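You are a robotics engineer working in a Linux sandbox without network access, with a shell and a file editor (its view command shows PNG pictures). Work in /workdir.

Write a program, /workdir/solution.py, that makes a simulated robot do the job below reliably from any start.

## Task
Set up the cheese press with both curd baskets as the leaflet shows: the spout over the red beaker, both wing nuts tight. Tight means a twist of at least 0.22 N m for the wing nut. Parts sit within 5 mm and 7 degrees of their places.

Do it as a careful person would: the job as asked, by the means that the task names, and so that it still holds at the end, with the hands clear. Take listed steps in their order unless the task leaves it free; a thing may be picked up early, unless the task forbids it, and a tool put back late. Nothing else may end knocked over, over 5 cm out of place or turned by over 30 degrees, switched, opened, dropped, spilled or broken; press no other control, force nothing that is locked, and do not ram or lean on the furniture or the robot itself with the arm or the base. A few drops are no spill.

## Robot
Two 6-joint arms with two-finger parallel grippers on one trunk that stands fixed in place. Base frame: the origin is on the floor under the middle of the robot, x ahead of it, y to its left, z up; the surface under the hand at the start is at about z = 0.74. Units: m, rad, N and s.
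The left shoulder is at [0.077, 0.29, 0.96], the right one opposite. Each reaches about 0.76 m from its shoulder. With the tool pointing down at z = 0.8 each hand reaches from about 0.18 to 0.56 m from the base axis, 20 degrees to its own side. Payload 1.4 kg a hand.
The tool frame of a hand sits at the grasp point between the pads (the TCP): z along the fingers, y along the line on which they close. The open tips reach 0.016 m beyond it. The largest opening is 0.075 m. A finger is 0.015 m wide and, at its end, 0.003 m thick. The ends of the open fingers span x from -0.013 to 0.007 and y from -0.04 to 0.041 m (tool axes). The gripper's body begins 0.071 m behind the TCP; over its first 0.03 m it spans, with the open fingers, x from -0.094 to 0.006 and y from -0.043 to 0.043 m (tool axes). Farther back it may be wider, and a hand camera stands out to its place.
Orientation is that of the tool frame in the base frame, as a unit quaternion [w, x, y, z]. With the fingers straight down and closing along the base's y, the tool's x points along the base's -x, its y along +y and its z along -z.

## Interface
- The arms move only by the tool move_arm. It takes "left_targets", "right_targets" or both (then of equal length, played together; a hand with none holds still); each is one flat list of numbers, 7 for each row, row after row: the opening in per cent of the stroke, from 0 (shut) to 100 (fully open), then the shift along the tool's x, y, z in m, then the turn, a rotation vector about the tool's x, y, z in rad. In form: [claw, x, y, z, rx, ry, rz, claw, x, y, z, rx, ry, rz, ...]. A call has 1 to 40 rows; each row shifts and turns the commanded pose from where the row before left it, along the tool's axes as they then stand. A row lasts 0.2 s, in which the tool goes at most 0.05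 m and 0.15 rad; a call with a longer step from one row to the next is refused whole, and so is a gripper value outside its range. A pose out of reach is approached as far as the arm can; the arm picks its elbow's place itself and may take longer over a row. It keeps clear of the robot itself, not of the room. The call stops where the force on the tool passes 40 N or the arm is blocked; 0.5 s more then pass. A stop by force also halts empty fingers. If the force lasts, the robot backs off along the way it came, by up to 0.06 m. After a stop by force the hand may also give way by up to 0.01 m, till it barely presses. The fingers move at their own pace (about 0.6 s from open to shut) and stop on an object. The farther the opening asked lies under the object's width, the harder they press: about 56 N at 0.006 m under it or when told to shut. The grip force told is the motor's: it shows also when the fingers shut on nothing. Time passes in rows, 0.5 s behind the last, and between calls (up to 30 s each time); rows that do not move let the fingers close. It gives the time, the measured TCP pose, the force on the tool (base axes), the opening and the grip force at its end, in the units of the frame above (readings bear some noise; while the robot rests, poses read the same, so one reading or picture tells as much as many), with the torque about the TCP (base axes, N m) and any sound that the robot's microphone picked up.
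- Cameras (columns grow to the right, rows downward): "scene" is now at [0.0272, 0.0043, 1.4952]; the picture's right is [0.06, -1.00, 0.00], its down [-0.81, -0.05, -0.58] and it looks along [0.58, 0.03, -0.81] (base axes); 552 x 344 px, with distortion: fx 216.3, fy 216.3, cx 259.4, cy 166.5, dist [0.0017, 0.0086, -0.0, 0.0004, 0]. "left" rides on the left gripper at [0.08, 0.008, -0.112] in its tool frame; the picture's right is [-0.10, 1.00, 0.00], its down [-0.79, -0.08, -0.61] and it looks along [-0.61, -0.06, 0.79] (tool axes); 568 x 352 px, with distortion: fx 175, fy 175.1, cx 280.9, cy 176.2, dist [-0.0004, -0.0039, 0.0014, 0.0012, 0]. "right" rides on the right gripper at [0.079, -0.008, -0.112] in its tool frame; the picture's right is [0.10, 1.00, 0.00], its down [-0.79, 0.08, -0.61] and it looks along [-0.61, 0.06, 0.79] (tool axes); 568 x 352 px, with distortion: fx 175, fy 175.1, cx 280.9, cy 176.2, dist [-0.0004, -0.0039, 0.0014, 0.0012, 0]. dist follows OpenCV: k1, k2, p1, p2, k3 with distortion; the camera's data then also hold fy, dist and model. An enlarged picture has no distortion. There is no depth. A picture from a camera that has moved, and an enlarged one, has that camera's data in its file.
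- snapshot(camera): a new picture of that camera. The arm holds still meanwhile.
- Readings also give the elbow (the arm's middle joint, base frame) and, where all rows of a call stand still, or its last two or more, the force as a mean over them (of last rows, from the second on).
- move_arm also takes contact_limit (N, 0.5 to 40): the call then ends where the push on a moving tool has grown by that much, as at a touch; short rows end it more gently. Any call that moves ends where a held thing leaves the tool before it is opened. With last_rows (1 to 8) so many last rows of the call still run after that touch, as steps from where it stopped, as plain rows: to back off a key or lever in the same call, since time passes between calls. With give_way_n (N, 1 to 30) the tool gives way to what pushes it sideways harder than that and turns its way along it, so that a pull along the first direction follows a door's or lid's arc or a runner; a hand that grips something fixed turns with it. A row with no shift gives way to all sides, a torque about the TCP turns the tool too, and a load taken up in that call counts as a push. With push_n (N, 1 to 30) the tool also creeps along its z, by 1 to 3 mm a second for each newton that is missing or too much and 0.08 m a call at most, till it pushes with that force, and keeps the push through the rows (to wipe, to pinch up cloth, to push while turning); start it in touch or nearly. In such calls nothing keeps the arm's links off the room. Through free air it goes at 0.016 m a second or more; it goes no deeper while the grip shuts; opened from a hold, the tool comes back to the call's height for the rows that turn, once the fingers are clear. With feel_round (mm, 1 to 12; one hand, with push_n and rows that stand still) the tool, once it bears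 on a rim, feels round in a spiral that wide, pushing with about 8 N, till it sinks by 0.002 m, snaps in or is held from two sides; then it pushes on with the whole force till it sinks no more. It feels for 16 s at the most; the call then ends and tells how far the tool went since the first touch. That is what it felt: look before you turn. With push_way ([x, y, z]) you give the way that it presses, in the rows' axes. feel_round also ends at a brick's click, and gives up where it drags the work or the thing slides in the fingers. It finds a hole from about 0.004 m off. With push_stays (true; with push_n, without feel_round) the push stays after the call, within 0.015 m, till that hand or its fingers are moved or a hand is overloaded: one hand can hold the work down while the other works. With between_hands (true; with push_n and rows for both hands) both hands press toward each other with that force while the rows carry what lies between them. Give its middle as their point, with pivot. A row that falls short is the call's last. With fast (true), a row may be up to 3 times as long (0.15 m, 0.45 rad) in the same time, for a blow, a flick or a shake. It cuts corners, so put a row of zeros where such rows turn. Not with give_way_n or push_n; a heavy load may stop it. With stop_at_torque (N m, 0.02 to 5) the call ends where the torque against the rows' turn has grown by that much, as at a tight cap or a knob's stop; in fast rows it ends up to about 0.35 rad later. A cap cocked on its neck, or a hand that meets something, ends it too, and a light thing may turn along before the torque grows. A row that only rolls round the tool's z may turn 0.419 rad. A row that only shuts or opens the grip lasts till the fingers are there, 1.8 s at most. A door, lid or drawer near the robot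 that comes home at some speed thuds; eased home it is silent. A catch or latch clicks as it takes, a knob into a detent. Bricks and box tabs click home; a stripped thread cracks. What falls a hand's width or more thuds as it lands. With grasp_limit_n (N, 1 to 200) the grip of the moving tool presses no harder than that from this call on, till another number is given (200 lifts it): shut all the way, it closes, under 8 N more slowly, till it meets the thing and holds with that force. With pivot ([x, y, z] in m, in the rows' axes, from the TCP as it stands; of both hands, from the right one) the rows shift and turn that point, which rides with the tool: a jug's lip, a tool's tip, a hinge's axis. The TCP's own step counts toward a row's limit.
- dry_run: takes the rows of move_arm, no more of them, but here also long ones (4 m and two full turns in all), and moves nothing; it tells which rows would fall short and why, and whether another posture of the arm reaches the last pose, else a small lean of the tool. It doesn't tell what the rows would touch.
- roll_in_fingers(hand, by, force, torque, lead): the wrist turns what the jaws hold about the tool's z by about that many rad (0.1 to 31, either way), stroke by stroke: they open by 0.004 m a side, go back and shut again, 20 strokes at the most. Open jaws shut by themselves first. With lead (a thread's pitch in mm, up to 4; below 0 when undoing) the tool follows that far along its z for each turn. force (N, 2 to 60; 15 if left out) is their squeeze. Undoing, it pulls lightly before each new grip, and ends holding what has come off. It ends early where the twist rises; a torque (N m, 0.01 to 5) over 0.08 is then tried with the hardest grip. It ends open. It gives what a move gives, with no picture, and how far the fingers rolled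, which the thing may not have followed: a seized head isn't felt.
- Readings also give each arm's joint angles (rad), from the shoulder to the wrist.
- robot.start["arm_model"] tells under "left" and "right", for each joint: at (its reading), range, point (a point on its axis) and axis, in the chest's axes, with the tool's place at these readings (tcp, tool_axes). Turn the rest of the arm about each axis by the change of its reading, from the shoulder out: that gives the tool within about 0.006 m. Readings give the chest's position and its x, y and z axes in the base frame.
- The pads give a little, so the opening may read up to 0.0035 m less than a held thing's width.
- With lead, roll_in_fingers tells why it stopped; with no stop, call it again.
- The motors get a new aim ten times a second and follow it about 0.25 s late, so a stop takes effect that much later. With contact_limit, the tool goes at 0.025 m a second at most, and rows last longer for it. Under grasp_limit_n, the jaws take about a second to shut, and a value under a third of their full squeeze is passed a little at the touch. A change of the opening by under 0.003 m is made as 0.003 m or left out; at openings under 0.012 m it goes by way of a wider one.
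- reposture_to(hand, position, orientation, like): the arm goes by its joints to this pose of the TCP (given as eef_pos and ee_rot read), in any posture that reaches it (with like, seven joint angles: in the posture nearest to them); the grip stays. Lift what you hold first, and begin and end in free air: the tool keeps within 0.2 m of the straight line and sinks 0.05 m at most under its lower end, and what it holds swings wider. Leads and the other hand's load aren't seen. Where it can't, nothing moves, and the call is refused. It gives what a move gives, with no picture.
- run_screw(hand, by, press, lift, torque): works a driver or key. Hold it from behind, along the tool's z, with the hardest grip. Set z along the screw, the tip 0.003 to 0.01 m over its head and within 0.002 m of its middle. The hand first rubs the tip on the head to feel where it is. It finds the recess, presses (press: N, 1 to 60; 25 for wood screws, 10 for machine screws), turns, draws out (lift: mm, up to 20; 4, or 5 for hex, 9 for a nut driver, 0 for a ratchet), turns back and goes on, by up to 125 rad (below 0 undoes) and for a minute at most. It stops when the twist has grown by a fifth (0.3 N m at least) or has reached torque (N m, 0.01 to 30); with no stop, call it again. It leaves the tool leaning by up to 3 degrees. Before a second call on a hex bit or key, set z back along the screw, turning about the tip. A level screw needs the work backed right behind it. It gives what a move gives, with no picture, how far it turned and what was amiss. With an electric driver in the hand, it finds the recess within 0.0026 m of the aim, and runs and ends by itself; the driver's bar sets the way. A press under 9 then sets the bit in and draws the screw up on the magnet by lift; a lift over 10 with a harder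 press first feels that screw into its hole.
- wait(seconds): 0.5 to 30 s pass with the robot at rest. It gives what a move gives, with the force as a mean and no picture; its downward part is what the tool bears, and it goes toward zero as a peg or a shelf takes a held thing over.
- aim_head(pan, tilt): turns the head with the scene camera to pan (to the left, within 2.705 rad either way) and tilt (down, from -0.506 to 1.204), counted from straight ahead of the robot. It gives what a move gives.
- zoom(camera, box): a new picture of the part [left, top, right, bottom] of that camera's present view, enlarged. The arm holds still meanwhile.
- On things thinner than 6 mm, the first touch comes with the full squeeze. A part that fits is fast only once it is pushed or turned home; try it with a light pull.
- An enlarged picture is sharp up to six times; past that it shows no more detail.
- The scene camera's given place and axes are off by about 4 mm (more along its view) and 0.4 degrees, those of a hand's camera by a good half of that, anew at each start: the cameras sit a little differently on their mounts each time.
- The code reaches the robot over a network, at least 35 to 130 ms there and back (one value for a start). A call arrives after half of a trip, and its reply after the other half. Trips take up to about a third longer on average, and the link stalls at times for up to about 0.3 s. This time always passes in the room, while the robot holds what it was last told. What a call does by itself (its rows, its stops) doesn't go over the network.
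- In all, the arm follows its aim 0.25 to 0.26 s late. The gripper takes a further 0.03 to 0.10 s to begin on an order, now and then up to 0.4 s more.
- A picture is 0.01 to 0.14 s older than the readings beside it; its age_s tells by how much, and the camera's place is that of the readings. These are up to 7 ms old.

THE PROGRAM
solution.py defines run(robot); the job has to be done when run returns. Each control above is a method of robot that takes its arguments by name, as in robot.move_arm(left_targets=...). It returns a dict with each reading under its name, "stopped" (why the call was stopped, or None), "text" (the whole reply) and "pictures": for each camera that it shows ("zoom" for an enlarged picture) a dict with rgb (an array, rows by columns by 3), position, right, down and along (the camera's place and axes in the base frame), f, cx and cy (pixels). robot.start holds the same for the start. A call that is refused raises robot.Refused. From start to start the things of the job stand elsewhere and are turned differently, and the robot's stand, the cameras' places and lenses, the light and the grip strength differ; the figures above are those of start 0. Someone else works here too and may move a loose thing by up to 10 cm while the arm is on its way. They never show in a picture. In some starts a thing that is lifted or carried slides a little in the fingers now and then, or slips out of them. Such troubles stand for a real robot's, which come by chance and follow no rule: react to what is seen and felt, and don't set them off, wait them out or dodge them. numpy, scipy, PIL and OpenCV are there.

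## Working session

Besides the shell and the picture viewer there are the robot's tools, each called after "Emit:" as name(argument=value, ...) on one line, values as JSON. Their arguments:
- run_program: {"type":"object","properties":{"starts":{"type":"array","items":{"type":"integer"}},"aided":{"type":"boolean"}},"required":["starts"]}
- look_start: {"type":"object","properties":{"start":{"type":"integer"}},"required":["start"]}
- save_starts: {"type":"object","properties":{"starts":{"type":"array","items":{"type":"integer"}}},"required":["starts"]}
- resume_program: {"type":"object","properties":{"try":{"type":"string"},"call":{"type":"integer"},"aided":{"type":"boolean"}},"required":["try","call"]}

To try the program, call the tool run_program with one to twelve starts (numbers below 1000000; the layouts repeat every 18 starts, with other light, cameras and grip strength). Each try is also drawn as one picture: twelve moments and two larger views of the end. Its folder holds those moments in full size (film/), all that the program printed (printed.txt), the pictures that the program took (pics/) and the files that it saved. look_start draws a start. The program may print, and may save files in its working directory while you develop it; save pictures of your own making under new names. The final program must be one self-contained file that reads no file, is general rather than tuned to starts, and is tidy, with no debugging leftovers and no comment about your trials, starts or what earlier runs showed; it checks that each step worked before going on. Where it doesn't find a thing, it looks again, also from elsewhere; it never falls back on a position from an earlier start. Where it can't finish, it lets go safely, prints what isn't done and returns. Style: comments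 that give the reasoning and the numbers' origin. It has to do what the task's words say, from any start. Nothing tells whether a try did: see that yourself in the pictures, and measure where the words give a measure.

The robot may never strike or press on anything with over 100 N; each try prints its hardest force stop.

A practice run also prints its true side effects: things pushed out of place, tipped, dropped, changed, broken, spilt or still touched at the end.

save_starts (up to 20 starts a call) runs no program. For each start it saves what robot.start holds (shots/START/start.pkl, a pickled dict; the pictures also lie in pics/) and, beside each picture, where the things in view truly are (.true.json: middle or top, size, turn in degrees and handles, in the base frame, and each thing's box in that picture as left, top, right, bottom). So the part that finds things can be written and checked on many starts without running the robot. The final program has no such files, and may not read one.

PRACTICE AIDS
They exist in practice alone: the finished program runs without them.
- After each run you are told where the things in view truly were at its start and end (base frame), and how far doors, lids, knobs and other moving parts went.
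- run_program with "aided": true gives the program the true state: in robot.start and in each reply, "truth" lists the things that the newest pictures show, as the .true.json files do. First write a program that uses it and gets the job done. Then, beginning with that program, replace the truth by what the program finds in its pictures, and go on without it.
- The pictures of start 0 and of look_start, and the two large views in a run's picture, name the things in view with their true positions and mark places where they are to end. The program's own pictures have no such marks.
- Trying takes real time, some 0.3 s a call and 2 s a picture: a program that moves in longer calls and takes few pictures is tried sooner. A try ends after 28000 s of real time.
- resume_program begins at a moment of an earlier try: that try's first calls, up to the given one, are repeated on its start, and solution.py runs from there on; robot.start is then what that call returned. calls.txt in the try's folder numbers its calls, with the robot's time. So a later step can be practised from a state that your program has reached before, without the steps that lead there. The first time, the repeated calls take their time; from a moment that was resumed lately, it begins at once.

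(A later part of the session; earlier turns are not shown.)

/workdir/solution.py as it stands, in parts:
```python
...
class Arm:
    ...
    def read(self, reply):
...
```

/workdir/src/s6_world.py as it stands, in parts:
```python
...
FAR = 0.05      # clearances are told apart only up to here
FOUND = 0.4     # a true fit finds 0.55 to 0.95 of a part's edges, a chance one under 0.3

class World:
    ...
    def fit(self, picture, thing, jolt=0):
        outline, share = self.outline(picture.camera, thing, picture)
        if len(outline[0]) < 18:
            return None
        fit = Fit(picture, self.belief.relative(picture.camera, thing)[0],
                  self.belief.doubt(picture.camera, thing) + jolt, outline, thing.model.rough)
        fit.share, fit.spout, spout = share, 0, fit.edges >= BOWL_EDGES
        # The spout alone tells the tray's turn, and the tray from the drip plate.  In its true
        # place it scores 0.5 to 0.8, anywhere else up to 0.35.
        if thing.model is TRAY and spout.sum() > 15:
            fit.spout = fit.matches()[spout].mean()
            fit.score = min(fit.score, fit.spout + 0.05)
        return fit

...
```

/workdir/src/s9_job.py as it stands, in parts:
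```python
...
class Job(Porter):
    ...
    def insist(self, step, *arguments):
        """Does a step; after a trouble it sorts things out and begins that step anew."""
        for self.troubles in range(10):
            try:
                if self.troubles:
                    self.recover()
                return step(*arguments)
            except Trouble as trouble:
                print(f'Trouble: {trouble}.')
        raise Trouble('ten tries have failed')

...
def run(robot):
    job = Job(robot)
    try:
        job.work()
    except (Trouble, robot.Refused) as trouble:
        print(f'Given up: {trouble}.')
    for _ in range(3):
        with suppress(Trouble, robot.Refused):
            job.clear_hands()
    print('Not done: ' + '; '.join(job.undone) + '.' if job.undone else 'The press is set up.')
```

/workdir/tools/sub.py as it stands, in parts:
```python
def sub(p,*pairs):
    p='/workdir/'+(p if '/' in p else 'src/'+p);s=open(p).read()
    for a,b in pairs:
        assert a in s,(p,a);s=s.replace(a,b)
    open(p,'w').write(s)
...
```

```bash
cd /workdir; cat src/s2_shapes.py src/s3_belief.py
```

```text
# ---------------------------------------------------------------------------- shapes
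# A part is a list of tubes and prisms.  Each gives the edges that a camera would see, tells
# which points it hides from an eye, and how far points are from it.

SKIN = 0.3 * MM     # a shape is shrunk by this much when hiding, so that its own edges show


def shares(span, spacing, least):
    """Evenly spread shares of a span, about the spacing apart."""
    count = max(least, int(span / spacing))
    return (np.arange(count) + 0.5) / count


class Tube:
    """An upright tube, or a cylinder if inner is 0.  Sizes are given in mm."""

    def __init__(self, outer, inner, low, high, at=(0, 0), shows='top mouth foot sides'):
        self.outer, self.inner, self.low, self.high = np.multiply([outer, inner, low, high], MM)
        self.at = np.array([*at, 0]) * MM
        self.shows = shows

    def edges(self, eye, spacing):
        angle = 2 * np.pi * shares(2 * np.pi * self.outer, spacing, 16)
        out = np.stack([np.cos(angle), np.sin(angle), 0 * angle], 1)
        circles = (('top', self.outer, self.high), ('mouth', self.inner, self.high),
                   ('foot', self.outer, self.low), ('throat', self.inner, self.low))
        edges = [(self.at + radius * out + [0, 0, z], out[:, [1, 0, 2]] * [-1, 1, 0])
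                 for name, radius, z in circles if radius and name in self.shows]
        if 'sides' in self.shows:
            x, y, _ = eye - self.at
            z = self.low + (self.high - self.low) * shares(self.high - self.low, spacing, 2)
            for side in (-1, 1):
                graze = np.arctan2(y, x) + side * np.arccos(min(1, self.outer / np.hypot(x, y)))
                foot = self.at + self.outer * np.array([np.cos(graze), np.sin(graze), 0])
                edges.append((foot + np.outer(z, [0, 0, 1]), np.tile([0, 0, 1.], (len(z), 1))))
        return edges

    def hides(self, points, eye):
        start, ray = points - self.at, eye - points
        climb = np.where(np.abs(ray[:, 2]) < 1e-9, 1e-9, ray[:, 2])
        ends = (np.array([[self.low + SKIN], [self.high - SKIN]]) - start[:, 2]) / climb
        run = (ray[:, :2] ** 2).sum(1) + 1e-12
        nearest = -(start[:, :2] * ray[:, :2]).sum(1) / run
        miss = (start[:, :2] ** 2).sum(1) - nearest ** 2 * run

        def half_chord(radius):
            return np.sqrt(np.maximum(radius ** 2 - miss, 0) / run)

        wall = half_chord(self.outer - SKIN)
        enter = np.maximum(np.maximum(ends.min(0), nearest - wall), 0)
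        leave = np.minimum(np.minimum(ends.max(0), nearest + wall), 1)
        bore = half_chord(self.inner + SKIN) if self.inner else 0
        return (leave > enter) & ((enter < nearest - bore) | (leave > nearest + bore))

    def distance(self, points):
        radius = length(points[:, :2] - self.at[:2])
        across = np.maximum(radius - self.outer, self.inner - radius if self.inner else -1)
        along = np.maximum(points[:, 2] - self.high, self.low - points[:, 2])
        return (np.hypot(np.maximum(across, 0), np.maximum(along, 0))
                + np.minimum(np.maximum(across, along), 0))


class Thread(Tube):
    """A threaded rod.  Seen level, its outline is a saw blade, of the given radius on average.

    Seen from 17 degrees higher or more, the crests close up, and they stand out by 0.34 mm.
    """

    def edges(self, eye, spacing):
        edges = []
        for points, tangents in super().edges(eye, spacing):
            steep = ((eye - points)[:, 2:] / length((eye - points)[:, None, :2]) / 0.31) ** 4
            outward = (points - self.at) * [1, 1, 0] / self.outer
            edges.append((points + 0.34 * MM * steep / (1 + steep) * outward, tangents))
        return edges


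class Prism:
    """A convex outline swept along an axis from low to high.  Sizes are given in mm."""

    def __init__(self, outline, low, high, axis=Z, shows=True):
        outline, n = np.array(outline, float), len(outline)
        corners = np.concatenate([np.insert(outline, axis, end, 1) for end in (low, high)]) * MM
        self.faces = np.unique(ConvexHull(corners).equations.round(9), axis=0)
        self.lines = [(corners[a], corners[b] - corners[a]) for i in range(n * shows)
                      for a, b in ((i, (i + 1) % n), (n + i, n + (i + 1) % n), (i, n + i))]
        self.corners = corners

    def edges(self, eye, spacing):
        edges = []
        for start, run in self.lines:
            points = start + np.outer(shares(length(run), spacing, 1), run)
            edges.append((points, np.tile(run / length(run), (len(points), 1))))
        return edges

    def hides(self, points, eye):
        height = points @ self.faces[:, :3].T + self.faces[:, 3] + SKIN
        climb = (eye - points) @ self.faces[:, :3].T
        crossing = -height / np.where(np.abs(climb) < 1e-12, 1e-12, climb)
        enter = np.where(climb < 0, crossing, 0).max(1).clip(0)
        return enter < np.where(climb >= 0, crossing, 1).min(1).clip(None, 1)

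    def distance(self, points):
        return (points @ self.faces[:, :3].T + self.faces[:, 3]).max(1)


def box(x0, x1, y0, y1, z0, z1, **options):
    return Prism([(x0, y0), (x1, y0), (x1, y1), (x0, y1)], z0, z1, **options)


class Model:
    """The shapes of one kind of part, with a ball round them all for quick tests.

    rough (mm) is how far its edges may lie off the true ones.
    """

    def __init__(self, name, shapes, mass=0.0, rough=0.15):
        self.name, self.shapes, self.mass, self.rough = name, shapes, mass, rough * MM
        hull = np.concatenate([shape.corners if isinstance(shape, Prism) else shape.at + [
            (shape.outer * np.cos(angle), shape.outer * np.sin(angle), z)
            for angle in np.arange(16) * np.pi / 8 for z in (shape.low, shape.high)]
            for shape in shapes])
        self.hull = hull
        self.round = all(isinstance(shape, Tube) for shape in shapes)
        self.middle = (hull.min(0) + hull.max(0)) / 2
        self.radius = length(hull - self.middle).max()
        self.height = hull[:, 2].max()
        points = RANDOM.uniform(hull.min(0), hull.max(0), (5000, 3))
        self.solid = points[self.distance(points) < 0][:400]
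        self.inside, self.core = self.solid[:80], self.solid.mean(0)

    def outline(self, eye, f):
        """Points on the edges that the part itself leaves in view, their tangents and edges.

        They lie about 6 pixels apart in a picture of focal length f.
        """
        spacing = max(6 * self.distance(eye[None])[0] / f, 0.7 * MM)
        edges = [edge for shape in self.shapes for edge in shape.edges(eye, spacing)]
        points, tangents = (np.concatenate(column) for column in zip(*edges))
        number = np.repeat(np.arange(len(edges)), [len(edge[0]) for edge in edges])
        seen = ~self.hides(points, eye)
        return points[seen], tangents[seen], number[seen]

    def hides(self, points, eye):
        return np.any([shape.hides(points, eye) for shape in self.shapes], 0)

    def distance(self, points):
        return np.min([shape.distance(points) for shape in self.shapes], 0)


# Each part's origin lies under its middle.  The press has its rods along x and the beaker's
# ring toward -y; the tray has its spout toward -y; the nut has its wings along x.
ROD_X, ROD_TOP, RING_Y, PLINTH, PEDESTAL = 88, 223, -82.7, 22, 58
WING = [(8.2, 1.4), (12, 2.1), (21.9, 11.1), (21.9, 19.9), (18.1, 23), (12.9, 21), (6.9, 11.4)]
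PRESS = Model('press', [
    box(-112, 112, -118, 70, 4, PLINTH),
    Tube(56, 0, PLINTH, PEDESTAL),
    Tube(27, 23, PLINTH, 24.2, at=(0, RING_Y), shows='top mouth'),
    *[Tube(3.8, 0, PLINTH, 63, at=(x, y), shows='sides') for x in (-42.7, 42.7)
      for y in (-42.7, 42.7)],
    *[Thread(3.66, 0, 30, ROD_TOP - 1.5, at=(x, 0), shows='sides') for x in (-ROD_X, ROD_X)],
    *[Tube(3, 0, ROD_TOP - 1.5, ROD_TOP, at=(x, 0), shows='top')
      for x in (-ROD_X, ROD_X)]])
BEAKER = Model('beaker', [Tube(22, 18.9, 1, 32), Tube(21, 0, 0, 3, shows='')], 0.03)
SPOUT = [box(-6.2, 6.2, -75.8, -54, 1.2, 4),    # its floor and its two walls
         *[box(x - 1.4, x + 1.4, -75.8, -54, 1.2, 11.7) for x in (-7.55, 7.55)]]
NOTCH_CHEEKS = [box(x - 0.05, x + 0.05, -54.6, -50.7, 4, 18) for x in (-6.2, 6.2)]
BOWL_EDGES = 3      # the tray's first edges are those of its bowl
TRAY = Model('tray', [Tube(55, 52.4, 1.6, 18, shows='top mouth foot'),
                      Tube(53, 0, 0, 4, shows=''), *SPOUT, *NOTCH_CHEEKS], 0.1)
PLATE = Model('drip plate', [Tube(55, 52.4, 8.5, 25, shows='top mouth foot'),
                             Tube(53, 0, 7, 11, shows=''), Tube(26, 23, 0, 7, shows='')], 0.12)
BASKET = Model('basket', [Tube(48, 45.4, 50.4, 52, shows='top'),
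                          Tube(48, 43.9, 1.4, 50.4, shows='mouth foot sides'),
                          Tube(44, 0, 0, 28, shows='top')], 0.25)
FOLLOWER = Model('follower', [Tube(42.5, 0, 2, 11, shows='top foot'),
                              Tube(22, 0, 0, 30.5, shows=''), Tube(22, 0, 11, 12, shows='foot'),
                              Tube(20.4, 0, 30.5, 32, shows='top')], 0.06)
BAR = Model('bar', [box(-108, 108, -17, 17, 0, 18),
                    *[Tube(4.7, 0, 17, 18, at=(x, 0), shows='top')
                      for x in (-ROD_X, ROD_X)]], 0.08)
WASHER = Model('washer', [Tube(12, 4.5, 0, 2, shows='top mouth')])
NUT = Model('wing nut', [Tube(8.35, 4.2, 0, 11.1),
                         *[Prism(np.multiply(WING, [side, 1]), -1.85, 1.85, axis=Y)
                           for side in (-1, 1)]])
# All that will stand on the pedestal in the end.
STACK = Model('stack', [Tube(55, 0, PEDESTAL, 186), box(-108, 108, -17, 17, 186, 204)])
RAILS = (25, 72)
BOARD = Model('parts board', [box(-22, 22, -95, 95, 0, 8),
                              *[box(-20, 20, y - 4.2, y + 4.2, 8, 16) for y in RAILS]], rough=0.5)
LEAFLET = Model('leaflet', [Prism([(-140, 0), (53, 0), (0, 265)], -210, 210, axis=X)], rough=3)
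# The grey plate with the shoulders' two posts, in the base frame above the table's height.
# The middle of its front edge serves as a landmark.
CHASSIS = Model('chassis', [box(-400, 162.5, -432, 432, 56, 120, shows=False),
                            *[Tube(45, 0, 120, 220, at=(60, y), shows='') for y in (-300, 300)],
                            box(162.3, 162.5, -200, 200, 119.8, 120)], rough=1)


# ---------------------------------------------------------------------------- belief

class Belief:
    """One Kalman filter over everything that is known only roughly.

    Its members hold their own estimates; each gives pose(), jacobian() (the small step of that
    pose, in the base frame, for each of the filter's numbers) and correct(step).
    """

    def __init__(self):
        self.cov = np.zeros((0, 0))
        self.members = []

    def enrol(self, member, sigma):
        first = len(self.cov)
        self.cov = block_diag(self.cov, np.diag(np.square(sigma)))
        self.members.append(member)
        return slice(first, len(self.cov))

    def fade(self, slots, keep, doubt):
        """Keeps a share of what is known of these numbers and adds fresh doubt (a covariance)."""
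        self.cov[slots, :] *= keep
        self.cov[:, slots] *= keep
        self.cov[slots, slots] += doubt

    def relative(self, observer, thing):
        """The thing's pose in the observer's axes, and its jacobian in the thing's axes."""
        pose = thing.pose()
        jacobian = adjoint(inverse(pose)) @ (thing.jacobian() - observer.jacobian())
        return inverse(observer.pose()) @ pose, jacobian

    def doubt(self, observer, thing):
        jacobian = self.relative(observer, thing)[1]
        return jacobian @ self.cov @ jacobian.T

    def fuse(self, observer, thing, seen, information, pull):
        """Takes in a fit: the relative pose seen, its information, and the edges' pull there."""
        taken = np.zeros(len(self.cov))
        for _ in range(3):      # repeated, since the first corrections are some degrees large
            expected, jacobian = self.relative(observer, thing)
            spread = self.cov @ jacobian.T
            gain = spread @ np.linalg.inv(np.eye(6) + information @ jacobian @ spread)
            step = gain @ (information @ (gap(expected, seen) + jacobian @ taken) + pull) - taken
            for member in self.members:
                member.correct(step[member.slots])
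            taken += step
        self.cov -= gain @ information @ spread.T
        self.cov = (self.cov + self.cov.T) / 2


def sigmas(across, height, tipping, turning):
    """Six standard deviations of a pose from four, given in mm and degrees."""
    return np.array([across * MM] * 2 + [height * MM] + [tipping * DEG] * 2 + [turning * DEG])


class Frame:
    """A pose relative to a parent (None: the base frame), as a member of the belief."""

    def __init__(self, belief, parent, local, sigma):
        self.belief, self.parent, self.local = belief, parent, local
        self.slots = belief.enrol(self, sigma)

    def pose(self):
        return self.parent.pose() @ self.local if self.parent else self.local

    def jacobian(self):
        jacobian = self.parent.jacobian() if self.parent else np.zeros((6, len(self.belief.cov)))
        jacobian[:, self.slots] += adjoint(self.pose())
        return jacobian

    def correct(self, step):
        self.local = self.local @ nudge(step)

    def put(self, parent, pose, doubt):
        """Starts afresh from this pose in the base frame, from now on riding on the parent."""
        self.parent = parent
        self.local = inverse(parent.pose()) @ pose if parent else pose
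        self.belief.fade(self.slots, 0, doubt)

    def loosen(self, doubt):
        self.belief.fade(self.slots, 1, doubt)


class Thing(Frame):
    def __init__(self, belief, model, pose):
        super().__init__(belief, None, pose, np.zeros(6))
        self.model = model
        self.last = None    # where it was when it was last lost
        self.vague = False  # only its place is known, not how it lies

    def lies(self):
        return tilt(self.pose()) > 60 * DEG

    def roll(self):
        """How far a nut that lies has rolled toward one wing; it comes to rest at 16 degrees.

        One that has rolled much farther leans on something, and is taken as it is.
        """
        pose = self.pose()
        roll = np.arctan(pose[2, 0] / pose[2, 1]) if self.lies() and self.model is NUT else 0
        return roll if abs(roll) < 28 * DEG else 0

    def level(self, rough=False):
        """Its pose for grasping: a nut on its side rocks, but the fingers have to stay level.

        For a rough grasp only its place counts, and it is taken as if it stood upright there.
        """
        if rough:
            return shift(carry(self.pose(), self.model.core) - self.model.core)
        return self.pose() @ spin(Z, -self.roll())

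    def doubts(self, across, height, tipping, turning):
        """The covariance, in its own axes, for sigmas() about its middle in the base's axes."""
        pose = self.pose()
        spread = adjoint(inverse(pose) @ shift(carry(pose, self.model.middle))) * sigmas(
            across, height, tipping, turning)
        if self.model.round:    # its turn cannot be seen, so it is left as it is
            spread[5] = 0
        return spread @ spread.T

    def rests(self, across, turning):
        """The doubts of a part that rests on a level surface."""
        rocking = np.diag([0, 0, 0, 0, 0, 10 * DEG * (self.lies() and not self.model.round)]) ** 2
        return self.doubts(across, 0.3, 2 if self.lies() else 0.3, turning) + rocking
```

```bash
cd /workdir; cat src/s5_vision.py src/s6x_search.py; python -m pyflakes keep/sol_058.py 2>&1 | head
```

```text
# ---------------------------------------------------------------------------- vision

DIRECTIONS = 8      # edge directions that the rough search tells apart


def camera_pose(data):
    pose = shift(data['position'])
    axes = np.array([data['right'], data['down'], data['along']], float).T
    pose[:3, :3] = Rotation.from_matrix(axes).as_matrix()
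    return pose


class Camera(Frame):
    """The scene camera, or the one on an arm.  The mounts' doubts are those of the task."""

    def __init__(self, robot, belief, data, arm=None):
        self.robot, self.arm = robot, arm
        self.name = arm.side if arm else 'scene'
        self.f, self.centre = data['f'], np.array([data['cx'], data['cy']])
        self.size = np.array(data['rgb'].shape[1::-1])
        if arm:
            self.mount = (shift([0.0795, 0.00777 * arm.sign, -0.112])
                          @ spin(Z, (90 + 5.58 * arm.sign) * DEG) @ spin(X, -37.73 * DEG))
            # The pictures' places and the tool's readings differ by a constant millimetre.
            self.bias = shift((arm.reading @ self.mount - camera_pose(data))[:3, 3])
            super().__init__(belief, arm, self.mount, sigmas(2, 3, 0.25, 0.25))
        else:
            super().__init__(belief, None, camera_pose(data), sigmas(4, 6, 0.4, 0.4))

    def pixels(self, points):
        """Where points of the base frame lie in the plain view; those behind it lie far off."""
        local = carry(inverse(self.pose()), points)
        return self.f * local[..., :2] / local[..., 2:].clip(0.01) + self.centre

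    def enlarge(self, low, high):
        """A picture of the view's part between these pixels, as large as is still of use."""
        least = 1 / 4 if self.arm else 1 / 6
        low, high = np.clip([low, high], 0, self.size)
        half = self.size * np.clip(((high - low) / self.size).max(), least, 1) / 2
        middle = np.clip((low + high) / 2, half, self.size - half)
        corners = [int(round(value)) for value in (*(middle - half), *(middle + half))]
        for _ in range(3):
            data = self.robot.zoom(camera=self.name, box=corners)['pictures']['zoom']
            if not self.arm:
                break
            before = self.pose()
            self.arm.stand_at(self.bias @ camera_pose(data) @ inverse(self.mount))
            # A picture is older than the place that it tells, so the arm has to be at rest.
            if length(gap(before, self.pose())[:3]) < 0.6 * MM:
                break
            self.arm.read(self.robot.wait(seconds=0.5))
        return Picture(self, data['rgb'], data['f'], (data['cx'], data['cy']))

    def panorama(self, zoom):
        """The whole view as one picture, put together from zoom by zoom enlarged ones."""
        f, centre, step = zoom * self.f, zoom * self.centre, self.size / zoom
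        rgb = np.zeros((*zoom * self.size[::-1], 3), np.uint8)
        for corner in np.array(list(np.ndindex(zoom, zoom))) * step:
            tile = self.enlarge(corner - 2, corner + step + 2)
            scale = f / tile.f
            warp = np.column_stack([np.eye(2) * scale, centre - tile.centre * scale])
            cv2.warpAffine(tile.rgb, warp, rgb.shape[1::-1], rgb, borderMode=cv2.BORDER_TRANSPARENT)
        return Picture(self, rgb, f, centre)


class Picture:
    """An undistorted picture, with the edge measures that fitting needs."""

    def __init__(self, camera, rgb, f, centre):
        self.camera, self.rgb, self.f, self.centre = camera, rgb, f, np.array(centre)
        self.size = np.array(rgb.shape[1::-1])
        self.smooth = cv2.GaussianBlur(rgb.astype(np.float32), (0, 0), 0.8)
        self.pyramid = []

    def slope(self, *order):
        return cv2.Sobel(self.smooth, -1, *order, scale=1 / 8)

    @cached_property
    def knee(self):
        """An edge counts half where its slope is three times the picture's usual one."""
        return max(3, 3 * np.median(length(self.slope(1, 0)[::4, ::4])))

    def project(self, points):
        """Pixels of points that are given in the camera's axes."""
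        return self.f * points[..., :2] / points[..., 2:].clip(0.01) + self.centre

    def inside(self, pixels, border=4):
        return np.all((pixels > border) & (pixels < self.size - 1 - border), -1)

    def strength(self, slope):
        return slope ** 2 / (slope ** 2 + self.knee ** 2)

    def edge_map(self, level):
        """For each direction: the strongest edge across it within 2 ** level pixels or so."""
        if not self.pyramid:
            dx, dy = self.slope(1, 0), self.slope(0, 1)
            xx, xy, yy = (np.einsum('...i,...i->...', a, b) for a, b in ((dx, dx), (dx, dy),
                                                                          (dy, dy)))
            power = self.strength(np.sqrt(xx + yy))
            normal = np.arctan2(2 * xy, xx - yy) / 2
            self.pyramid.append(np.stack([
                power * np.cos(normal - np.float32(k * np.pi / DIRECTIONS)) ** 6
                for k in range(DIRECTIONS)], -1))
        while len(self.pyramid) <= level:
            self.pyramid.append(cv2.dilate(self.pyramid[-1], np.ones((3, 3)))[::2, ::2].copy())
        return cv2.GaussianBlur(self.pyramid[level], (3, 3), 0)

    def nearest_edges(self, pixels, normals, reach):
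        """How far along each normal the best edge lies, and how strong it is."""
        steps = np.arange(-reach - 1, reach + 1.1, 0.5)
        profile = 0
        for aside in (-1.5, 0, 1.5):
            grid = ((pixels + aside * normals[:, ::-1] * [1, -1])[:, None]
                    + steps[:, None] * normals[:, None]).astype(np.float32)
            profile = profile + cv2.remap(self.smooth, grid, None, cv2.INTER_LINEAR,
                                          borderMode=cv2.BORDER_REPLICATE) / 3
        slope = length(profile[:, 2:] - profile[:, :-2])
        before, here, after, steps = slope[:, :-2], slope[:, 1:-1], slope[:, 2:], steps[2:-2]
        peaks = (here >= before) & (here > after)
        merit = peaks * np.sqrt(here.clip(0, 8 * self.knee)) * np.exp(-(steps / reach) ** 2)
        best = np.arange(len(pixels)), merit.argmax(1)
        curve = np.minimum(before[best] - 2 * here[best] + after[best], -1e-6)
        offset = steps[best[1]] + (0.25 * (before[best] - after[best]) / curve).clip(-0.5, 0.5)
        return offset, self.strength(here[best]) * peaks[best]


class Fit:
    """Fits a model's visible edge points to a picture, near an expected pose."""

    def __init__(self, picture, expected, doubt, outline, rough):
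        self.picture, self.expected = picture, expected
        self.doubt = doubt + np.eye(6) * 1e-12
        self.prior = np.linalg.inv(self.doubt)
        self.points, self.tangents, self.edges = outline
        self.distance = np.median(carry(expected, self.points)[:, 2])
        # The edges' places are good to under a pixel, the model only to its roughness.
        self.blur = np.hypot(0.6, rough * picture.f / self.distance)
        trials = [self.refine(pose) for pose in self.rough_poses()]
        _, self.score, self.pose = max(trials, key=lambda trial: trial[0])

    def linearise(self, pose):
        """The points' pixels, the edges' normals, and the pixels' change for a small step."""
        local = carry(pose, self.points)
        pixels = self.picture.project(local)
        slope = np.concatenate([np.broadcast_to(np.eye(2), (len(local), 2, 2)),
                                -local[:, :2, None] / local[:, 2:, None]], 2)
        slope = (slope * (self.picture.f / local[:, 2:, None])) @ pose[:3, :3]
        along = (slope @ self.tangents[..., None])[..., 0]
        normals = along[:, ::-1] * [-1, 1] / (length(along)[:, None] + 1e-9)
        return pixels, normals, np.concatenate([slope, np.cross(self.points[:, None], slope)], 2)

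    def rough_poses(self):
        """Draws poses from the doubt and narrows them down on ever finer edge maps."""
        pixels, normals, moves = (part[::len(self.points) // 120 + 1]
                                  for part in self.linearise(self.expected))
        across = np.einsum('ni,nij->nj', normals, moves)
        stiffness = across.T @ across / len(across)
        direction = np.round(np.arctan2(normals[:, 1], normals[:, 0]) * DIRECTIONS / np.pi)
        spread = np.sqrt(np.trace(stiffness @ self.doubt))
        steps = np.zeros((1, 6))
        scatter = 2 * self.doubt
        for level in range(int(np.clip(np.log2(spread / 3 + 1e-9), 0, 4)), -1, -1):
            fresh = RANDOM.normal(size=(1500, 6)) @ np.linalg.cholesky(scatter).T
            steps = np.concatenate([steps, steps[np.arange(1500) % len(steps)] + fresh])
            strengths = self.picture.edge_map(level)
            at = np.rint((pixels + np.einsum('nij,kj->kni', moves, steps, optimize=True))
                         / 2 ** level).astype(int).clip(0, np.array(strengths.shape[1::-1]) - 1)
            merit = strengths[at[..., 1], at[..., 0], direction.astype(int) % DIRECTIONS].mean(1)
            ranked = steps[np.argsort(self.penalty(steps) - merit)[:300]]
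            kept = []
            while len(ranked) and len(kept) < (12 if level else 5):
                kept.append(ranked[0])
                apart = ranked - ranked[0]
                ranked = ranked[((apart @ stiffness) * apart).sum(1) > (1.5 * 2 ** level) ** 2]
            steps = np.array(kept)
            scatter = np.linalg.inv(self.prior / 2 + stiffness / (0.8 * 2 ** level) ** 2)
        return self.expected @ nudge(np.concatenate([steps, np.zeros((1, 6))]))

    def penalty(self, steps):
        """A pose five standard deviations off has to match a twentieth of its edges better."""
        return 0.002 * ((steps @ self.prior) * steps).sum(-1)

    def residuals(self, pose, reach):
        pixels, normals, moves = self.linearise(pose)
        offset, strength = self.picture.nearest_edges(pixels, normals, reach)
        return np.einsum('ni,nij->nj', normals, moves), offset, strength

    def refine(self, pose):
        for reach in (5, 4, 3, 3):
            jacobian, offset, strength = self.residuals(pose, reach)
            so_far, step = gap(self.expected, pose), np.zeros(6)
            for _ in range(4):
                miss = (offset - jacobian @ step) / (self.blur * reach / 3)
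                weighted = jacobian.T * (strength / (1 + miss ** 2) ** 1.5)
                step = np.linalg.solve(weighted @ jacobian + self.prior,
                                       weighted @ offset - self.prior @ so_far)
            pose = pose @ nudge(step)
        score = np.mean(strength * np.exp(-0.5 * ((offset - jacobian @ step) / self.blur) ** 2))
        return score - self.penalty(gap(self.expected, pose)), score, pose

    def matches(self):
        """How well each point lies on an edge of the picture, from 0 to 1."""
        _, offset, strength = self.residuals(self.pose, 3)
        return strength * np.exp(-0.5 * (offset / self.blur) ** 2)

    def evidence(self):
        """Information and pull at the fitted pose.

        Each edge as a whole may lie off by the blur, and no fit is trusted below 0.1 mm and
        0.1 degrees; without that, hundreds of points would claim far too much.
        """
        jacobian, offset, strength = self.residuals(self.pose, 3)
        weight = strength / (1 + (offset / self.blur) ** 2) ** 1.5 / 0.6 ** 2
        both = np.column_stack([jacobian, offset])
        member = self.edges == np.unique(self.edges)[:, None]
        sums = member @ (both * weight[:, None])
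        normal = (both.T * weight) @ both - sums.T / (member @ weight + 2 / self.blur ** 2) @ sums
        floor = np.diag(sigmas(0.1, 0.1, 0.1, 0.1) ** 2)
        capped = np.linalg.solve(np.eye(6) + normal[:6, :6] @ floor, normal[:6])
        return capped[:, :6], capped[:, 6]


# ---------------------------------------------------------------------------- search
# A part is first guessed by its tint, then proved by its edges in an enlarged picture.

# Each tint is log(red / green) and log(green / blue), less the blue table's, which takes out the
# light's colour.  The parts are of two woods.
BLUE, PALE, WOOD, BRASS, RED, UNSEEN = 1, 2, 4, 8, 16, 32   # bits, as a pixel may have two
TINTS = [(BLUE, (0, 0)), (PALE, (0.22, 0.3)), (WOOD, (0.36, 0.56)), (WOOD, (0.53, 0.73)),
         (BRASS, (0.43, 1.1)), (RED, (0.8, 0.2))]


class Kind:
    """What to search for: so many of a model, of this tint, alike after a turn by period.

    marks are the points that have to show the tint, and in_view is the share of them that leaves
    its turn beyond doubt.  rests are the ways that it may rest (degrees about its x), and levels
    (mm) the heights that it may rest at.  A rival is a part that could pass for it.  Where the
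    part is thin, its tint may blur with the table's into another, the fringe.
    """

    def __init__(self, model, count, tint, period, in_view=0.6, marks=None, rests=(0,),
                 levels=(0,), rival=None, fringe=0):
        self.model, self.count, self.tint, self.in_view = model, count, tint, in_view
        self.rival, self.fringe, self.small = rival, fringe, int(len(levels) > 1)
        self.marks = model.inside if marks is None else marks
        self.points = np.concatenate([model.inside[:50], self.marks[-50:]])
        turns = spin(Z, np.arange(0, max(period, 1), 15) * DEG)
        poses = np.concatenate([turns[:1 if model.round and not rest else None]
                                @ spin(X, rest * DEG) for rest in rests])
        foot = carry(poses, model.core) * [1, 1, 0]
        foot[:, 2] = carry(poses, model.hull)[..., 2].min(1) * (tilt(poses) > 1)
        self.poses, self.levels = shift(-foot) @ poses, TABLE + np.multiply(levels, MM)
        self.spacing = np.clip(length(model.inside[:, :2]).max() / 10, 2 * MM, 10 * MM)
        around = model.middle + RANDOM.uniform(-1.6, 1.6, (4000, 3)) * model.radius
        self.around = around[abs(model.distance(around) - 3 * self.spacing) < 1.5 * self.spacing]


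# In the order of search: a part that could pass for another comes after it, as does a part that
# may lie on another.  A nut stands, lies on its hub, or leans from its hub onto both wings.
SMALL = (0, 8, 16, PLINTH, 204)     # the table, the parts board, its rails, the press, its bar
# Where the washers would show if the board were the other way round.
BARE = np.concatenate([WASHER.inside[:25] + [0, -y * MM, 0.01] for y in RAILS])
KINDS = {kind.model: kind for kind in (
    Kind(PRESS, 1, WOOD, 360), Kind(LEAFLET, 1, PALE, 360), Kind(BASKET, 2, PALE, 0),
    Kind(TRAY, 1, PALE, 360, in_view=0.7, marks=Model('spout', SPOUT).inside),
    Kind(PLATE, 1, PALE, 0), Kind(BAR, 1, WOOD, 180, rival=BOARD),
    Kind(FOLLOWER, 2, WOOD, 0), Kind(BOARD, 1, WOOD, 360, marks=BARE), Kind(BEAKER, 1, RED, 0),
    Kind(WASHER, 2, PALE, 0, levels=SMALL),
    Kind(NUT, 2, BRASS, 360, in_view=0.8, rests=(0, 90, 118), levels=SMALL, fringe=WOOD))}
# After a fall, these two may lie on their sides, from where their usual grasps can right them.
TOPPLED = {model: Kind(model, 0, KINDS[model].tint, 360, rests=(0, 90), levels=(0, PLINTH))
           for model in (BEAKER, BASKET)}


class Search:
    """Searches one camera's whole view."""

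    def __init__(self, world, camera, zoom):
        self.world, self.camera = world, camera
        self.picture = camera.panorama(zoom)
        logs = np.log(self.picture.smooth + 2)
        tints = logs[..., :2] - logs[..., 1:]
        bluish = tints[::4, ::4].reshape(-1, 2)
        tints -= np.median([(-0.15, -0.17), *bluish[bluish.sum(1) < -0.1]], 0)
        names, palette = zip(*TINTS)
        tints = np.uint8(names)[np.array([length(row[:, None] - palette).argmin(1)
                                          for row in tints])]
        # Glare washes a tint out, so there it may also be the next richer one.
        glare = (self.picture.smooth.max(-1) > 240) & (tints & (PALE | WOOD) > 0)
        tints[glare] |= tints[glare] << 1
        blue = cv2.erode(np.uint8(tints == BLUE), np.ones((9, 9)))
        self.table = np.zeros_like(blue)
        if blue.any():
            cv2.fillConvexPoly(self.table, cv2.convexHull(cv2.findNonZero(blue)), 1)
        parts = [thing for thing in world.things if thing is not world.table]
        tints[self.mask(lambda points, eye: world.hidden(points, eye, parts), 2)] = UNSEEN
        self.tints = tints, tints.copy()    # for the large parts and for the small ones
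        for thing in parts:
            self.strike_out(thing)

    def behind(self, pixels, level):
        """The points at this level that lie behind the pixels, 1.6 m off at most."""
        rays = np.insert((pixels - self.picture.centre) / self.picture.f, 2, 1, -1)
        pose = self.camera.pose()
        rays, drop = rays @ pose[:3, :3].T / length(rays)[..., None], level - pose[2, 3]
        return pose[:3, 3] + rays * drop / np.minimum(rays[..., 2:], drop / 1.6)

    def mask(self, hides, margin=1):
        """The pixels where the table is hidden, with a margin of so many times 5 pixels."""
        grid = np.stack(np.meshgrid(*[np.arange(2, size, 5) for size in self.picture.size]), -1)
        eye = self.camera.pose()[:3, 3]
        coarse = np.uint8([hides(row, eye) for row in self.behind(grid, TABLE)])
        coarse = cv2.dilate(coarse, None, iterations=margin)
        return cv2.resize(coarse, self.table.shape[::-1], interpolation=cv2.INTER_NEAREST) > 0

    def strike_out(self, thing):
        """A known thing tells nothing more, but small parts may still lie on a wooden base."""
        back, model = inverse(thing.pose()), thing.model
        mask = self.mask(lambda points, eye: model.hides(carry(back, points), carry(back, eye)))
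        large, small = self.tints
        large[mask] = UNSEEN
        if model in (PRESS, BOARD, BAR):
            small[mask & (small & (PALE | WOOD) == WOOD)] = BLUE
        else:
            small[mask] = UNSEEN

    def pixels(self, points):
        return self.picture.project(carry(inverse(self.camera.pose()), points))

    def tints_at(self, kind, points):
        """The tints that the points show, and which of them are the kind's own."""
        pixels = self.pixels(points)
        x, y = np.moveaxis(np.rint(pixels).astype(int).clip(0, self.picture.size - 1), -1, 0)
        tints = np.where(self.picture.inside(pixels, 0), self.tints[kind.small][y, x], UNSEEN)
        return tints, tints & (kind.tint | kind.fringe) > 0

    def merits(self, kind, pose, places):
        """Up to 1 where the part, shifted there, shows its tint with the table's all round it."""
        tints, own = self.tints_at(kind, places[:, None] + carry(pose, kind.points))
        merits = own.mean(1) + 0.4 * (tints == UNSEEN).mean(1)
        fair = (merits > 0.4) & own.any(1)
        if fair.any():
            eye = carry(inverse(pose), self.camera.pose()[:3, 3] - places[fair].mean(0))
            around = kind.around[~kind.model.hides(kind.around, eye)
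                                 & ~kind.model.hides(kind.around, 2 * kind.model.middle - eye)]
            tints, own = self.tints_at(kind, places[fair, None] + carry(pose, around[:80]))
            merits[fair] -= 0.5 * own.mean(1) + 0.1 * (tints != BLUE).mean(1)
        return merits * fair

    def guesses(self, kind):
        """Poses on a grid near the tint, best first, with their merits and their levels."""
        world = self.world
        near = cv2.dilate(self.tints[kind.small] & kind.tint, np.ones((9, 9))) * self.table
        rows = [np.zeros((0, 5))]   # the merit, the turn's number and the place
        for level in kind.levels:
            cells = np.rint(self.behind(np.argwhere(near)[:, ::-1], level) / kind.spacing)
            cells = np.unique(cells[:, 0] + 1j * cells[:, 1]) * kind.spacing
            places = np.stack([cells.real, cells.imag, np.full(len(cells), level)], 1)
            if level > TABLE:   # there has to be a top face to rest on
                under, over = (world.clearance(places[:, None] + [0, 0, z], 0, world.things)
                               for z in (-4 * MM, 10 * MM))
                places = places[(under < 0) & (over > 8 * MM)]
            for some in np.array_split(places, len(places) // 2000 + 1):
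                for number, pose in enumerate(kind.poses):
                    merits = self.merits(kind, pose, some)
                    rows.append(np.c_[merits, [number] * len(some), some][merits > 0.4])
        rows = np.concatenate(rows)
        rows = rows[np.argsort(-rows[:, 0])[:20000]]
        return shift(rows[:, 2:]) @ kind.poses[rows[:, 1].astype(int)], rows[:, 0], rows[:, 4]

    def leads(self, kind):
        """For each likely place, best first: its best poses, one for each turn."""
        poses, merits, feet = self.guesses(kind)
        middles = self.behind(self.pixels(carry(poses, kind.model.core)), TABLE)
        leads, least = [], 0.7 * merits.max(initial=0) * (not kind.small)
        while len(poses) and merits[0] > least and len(leads) < 4 + 4 * kind.small:
            apart = length(middles - middles[0]) / kind.spacing
            # Along a line of sight, a part rests on the first top face that there is.
            rival = (apart < 8) & (merits > merits[0] - 0.15)
            near = poses[(apart < 8) & (feet > feet[rival].max() - 4 * MM)]
            firsts = np.unique(near[:, :3, :3].round(2) + 0, axis=0, return_index=True)[1]
            leads.append(near[np.sort(firsts)[:10]])
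            poses, merits, feet, middles = (part[apart > 12]
                                            for part in (poses, merits, feet, middles))
        return leads

    def suppose(self, thing, pose):
        thing.put(None, pose, np.zeros((6, 6)))
        thing.loosen(thing.rests(KINDS[thing.model].spacing / MM + 1, 9))

    def trial(self, thing, kind, picture, pose):
        """Fits the thing near the pose.  Returns the fit's worth, whether it is proof, and more."""
        self.suppose(thing, pose)
        fit = self.world.fit(picture, thing)
        if not fit:
            return 0, False, pose, None
        seen = self.camera.pose() @ fit.pose
        worth = fit.score + self.merits(kind, seen, np.zeros((1, 3)))[0]
        tints, own = self.tints_at(kind, carry(seen, kind.marks))
        # True finds reach 1.35 to 1.95 in edges and tints together, others 1.15.
        return worth, (fit.score > FOUND + 0.1 and worth > 1.2 and own.mean() > 0.5
                       and np.mean(tints != UNSEEN) > kind.in_view), pose, fit

    def find(self, thing, kind):
        """Puts a missing thing into the world if it is found; else returns where it might be."""
        world, trials = self.world, []
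        leads = self.leads(kind)
        for poses in leads:
            pixels = self.camera.pixels(carry(poses[0], kind.model.hull * 1.3))
            picture = self.camera.enlarge(pixels.min(0) - 4, pixels.max(0) + 4)
            rivals = [self.trial(rival, KINDS[kind.rival], picture, poses[0] @ spin(Z, turn))[0]
                      for rival in world.missing if rival.model is kind.rival
                      for turn in (90 * DEG, 270 * DEG)]
            trials += [trial for trial in (self.trial(thing, kind, picture, pose) for pose in poses)
                       if trial[0] > max(rivals, default=0)]
            if kind.small and any(proved and worth > 1.4 for worth, proved, *_ in trials):
                break
        _, proved, pose, fit = max(trials, key=lambda trial: trial[0], default=[False] * 4)
        if not proved:
            return [carry(poses[0], kind.model.core) for poses in leads]
        self.suppose(thing, pose)
        thing.loosen(thing.rests(30, 30))
        world.belief.fuse(self.camera, thing, fit.pose, *fit.evidence())
        world.regain(thing)
        self.strike_out(thing)
        return []
python3.13: No module named pyflakes
```

```bash
cd /workdir; python - <<'E'
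import sys;sys.path.insert(0,'tools')
from sub import *
sub('s6_world.py',
("FOUND = 0.4     # a true fit finds 0.55 to 0.95 of a part's edges, a chance one under 0.3",
 "FOUND = 0.4     # a true fit finds over half of a part's edges, a chance one under a third"),
("""        # The spout alone tells the tray's turn, and the tray from the drip plate.  In its true
        # place it scores 0.5 to 0.8, anywhere else up to 0.35.
""","""        # The spout alone tells the tray's turn, and the tray from the drip plate, so the bowl's
        # many points must not make up for it.
"""))
sub('s6x_search.py',
("        # True finds reach 1.35 to 1.95 in edges and tints together, others 1.15.\n",
 "        # A true find has over half of its edges and most of its tints: 1.2 or more together.\n"))
sub('s9_job.py',
("            except Trouble as trouble:\n                print(f'Trouble: {trouble}.')",
 "            except (Trouble, self.robot.Refused, np.linalg.LinAlgError) as trouble:\n                print(f'Trouble: {trouble}.')"),
("    except (Trouble, robot.Refused) as trouble:\n        print(f'Given up",
 "    except Exception as trouble:    # whatever it is, the hands still have to let go\n        print(f'Given up"))
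E
tools/build.sh; cp solution.py keep/sol_059.py; python - <<'E'
import ast,re
t=open('/workdir/solution.py').read();tree=ast.parse(t)
names=[n.name for n in ast.walk(tree) if isinstance(n,(ast.FunctionDef,ast.ClassDef))]+[x.id for n in tree.body if isinstance(n,ast.Assign) for tg in n.targets for x in ast.walk(tg) if isinstance(x,ast.Name)]
print('unused:',[n for n in set(names) if len(re.findall(r'\b'+n+r'\b',t))<2])
print(re.findall(r'.*\b(?:open\(|truth|trial run|start \d|runs?/).*',t))
E
```

```text
2574 lines; long: []
unused: ['wrapped']
[]
```

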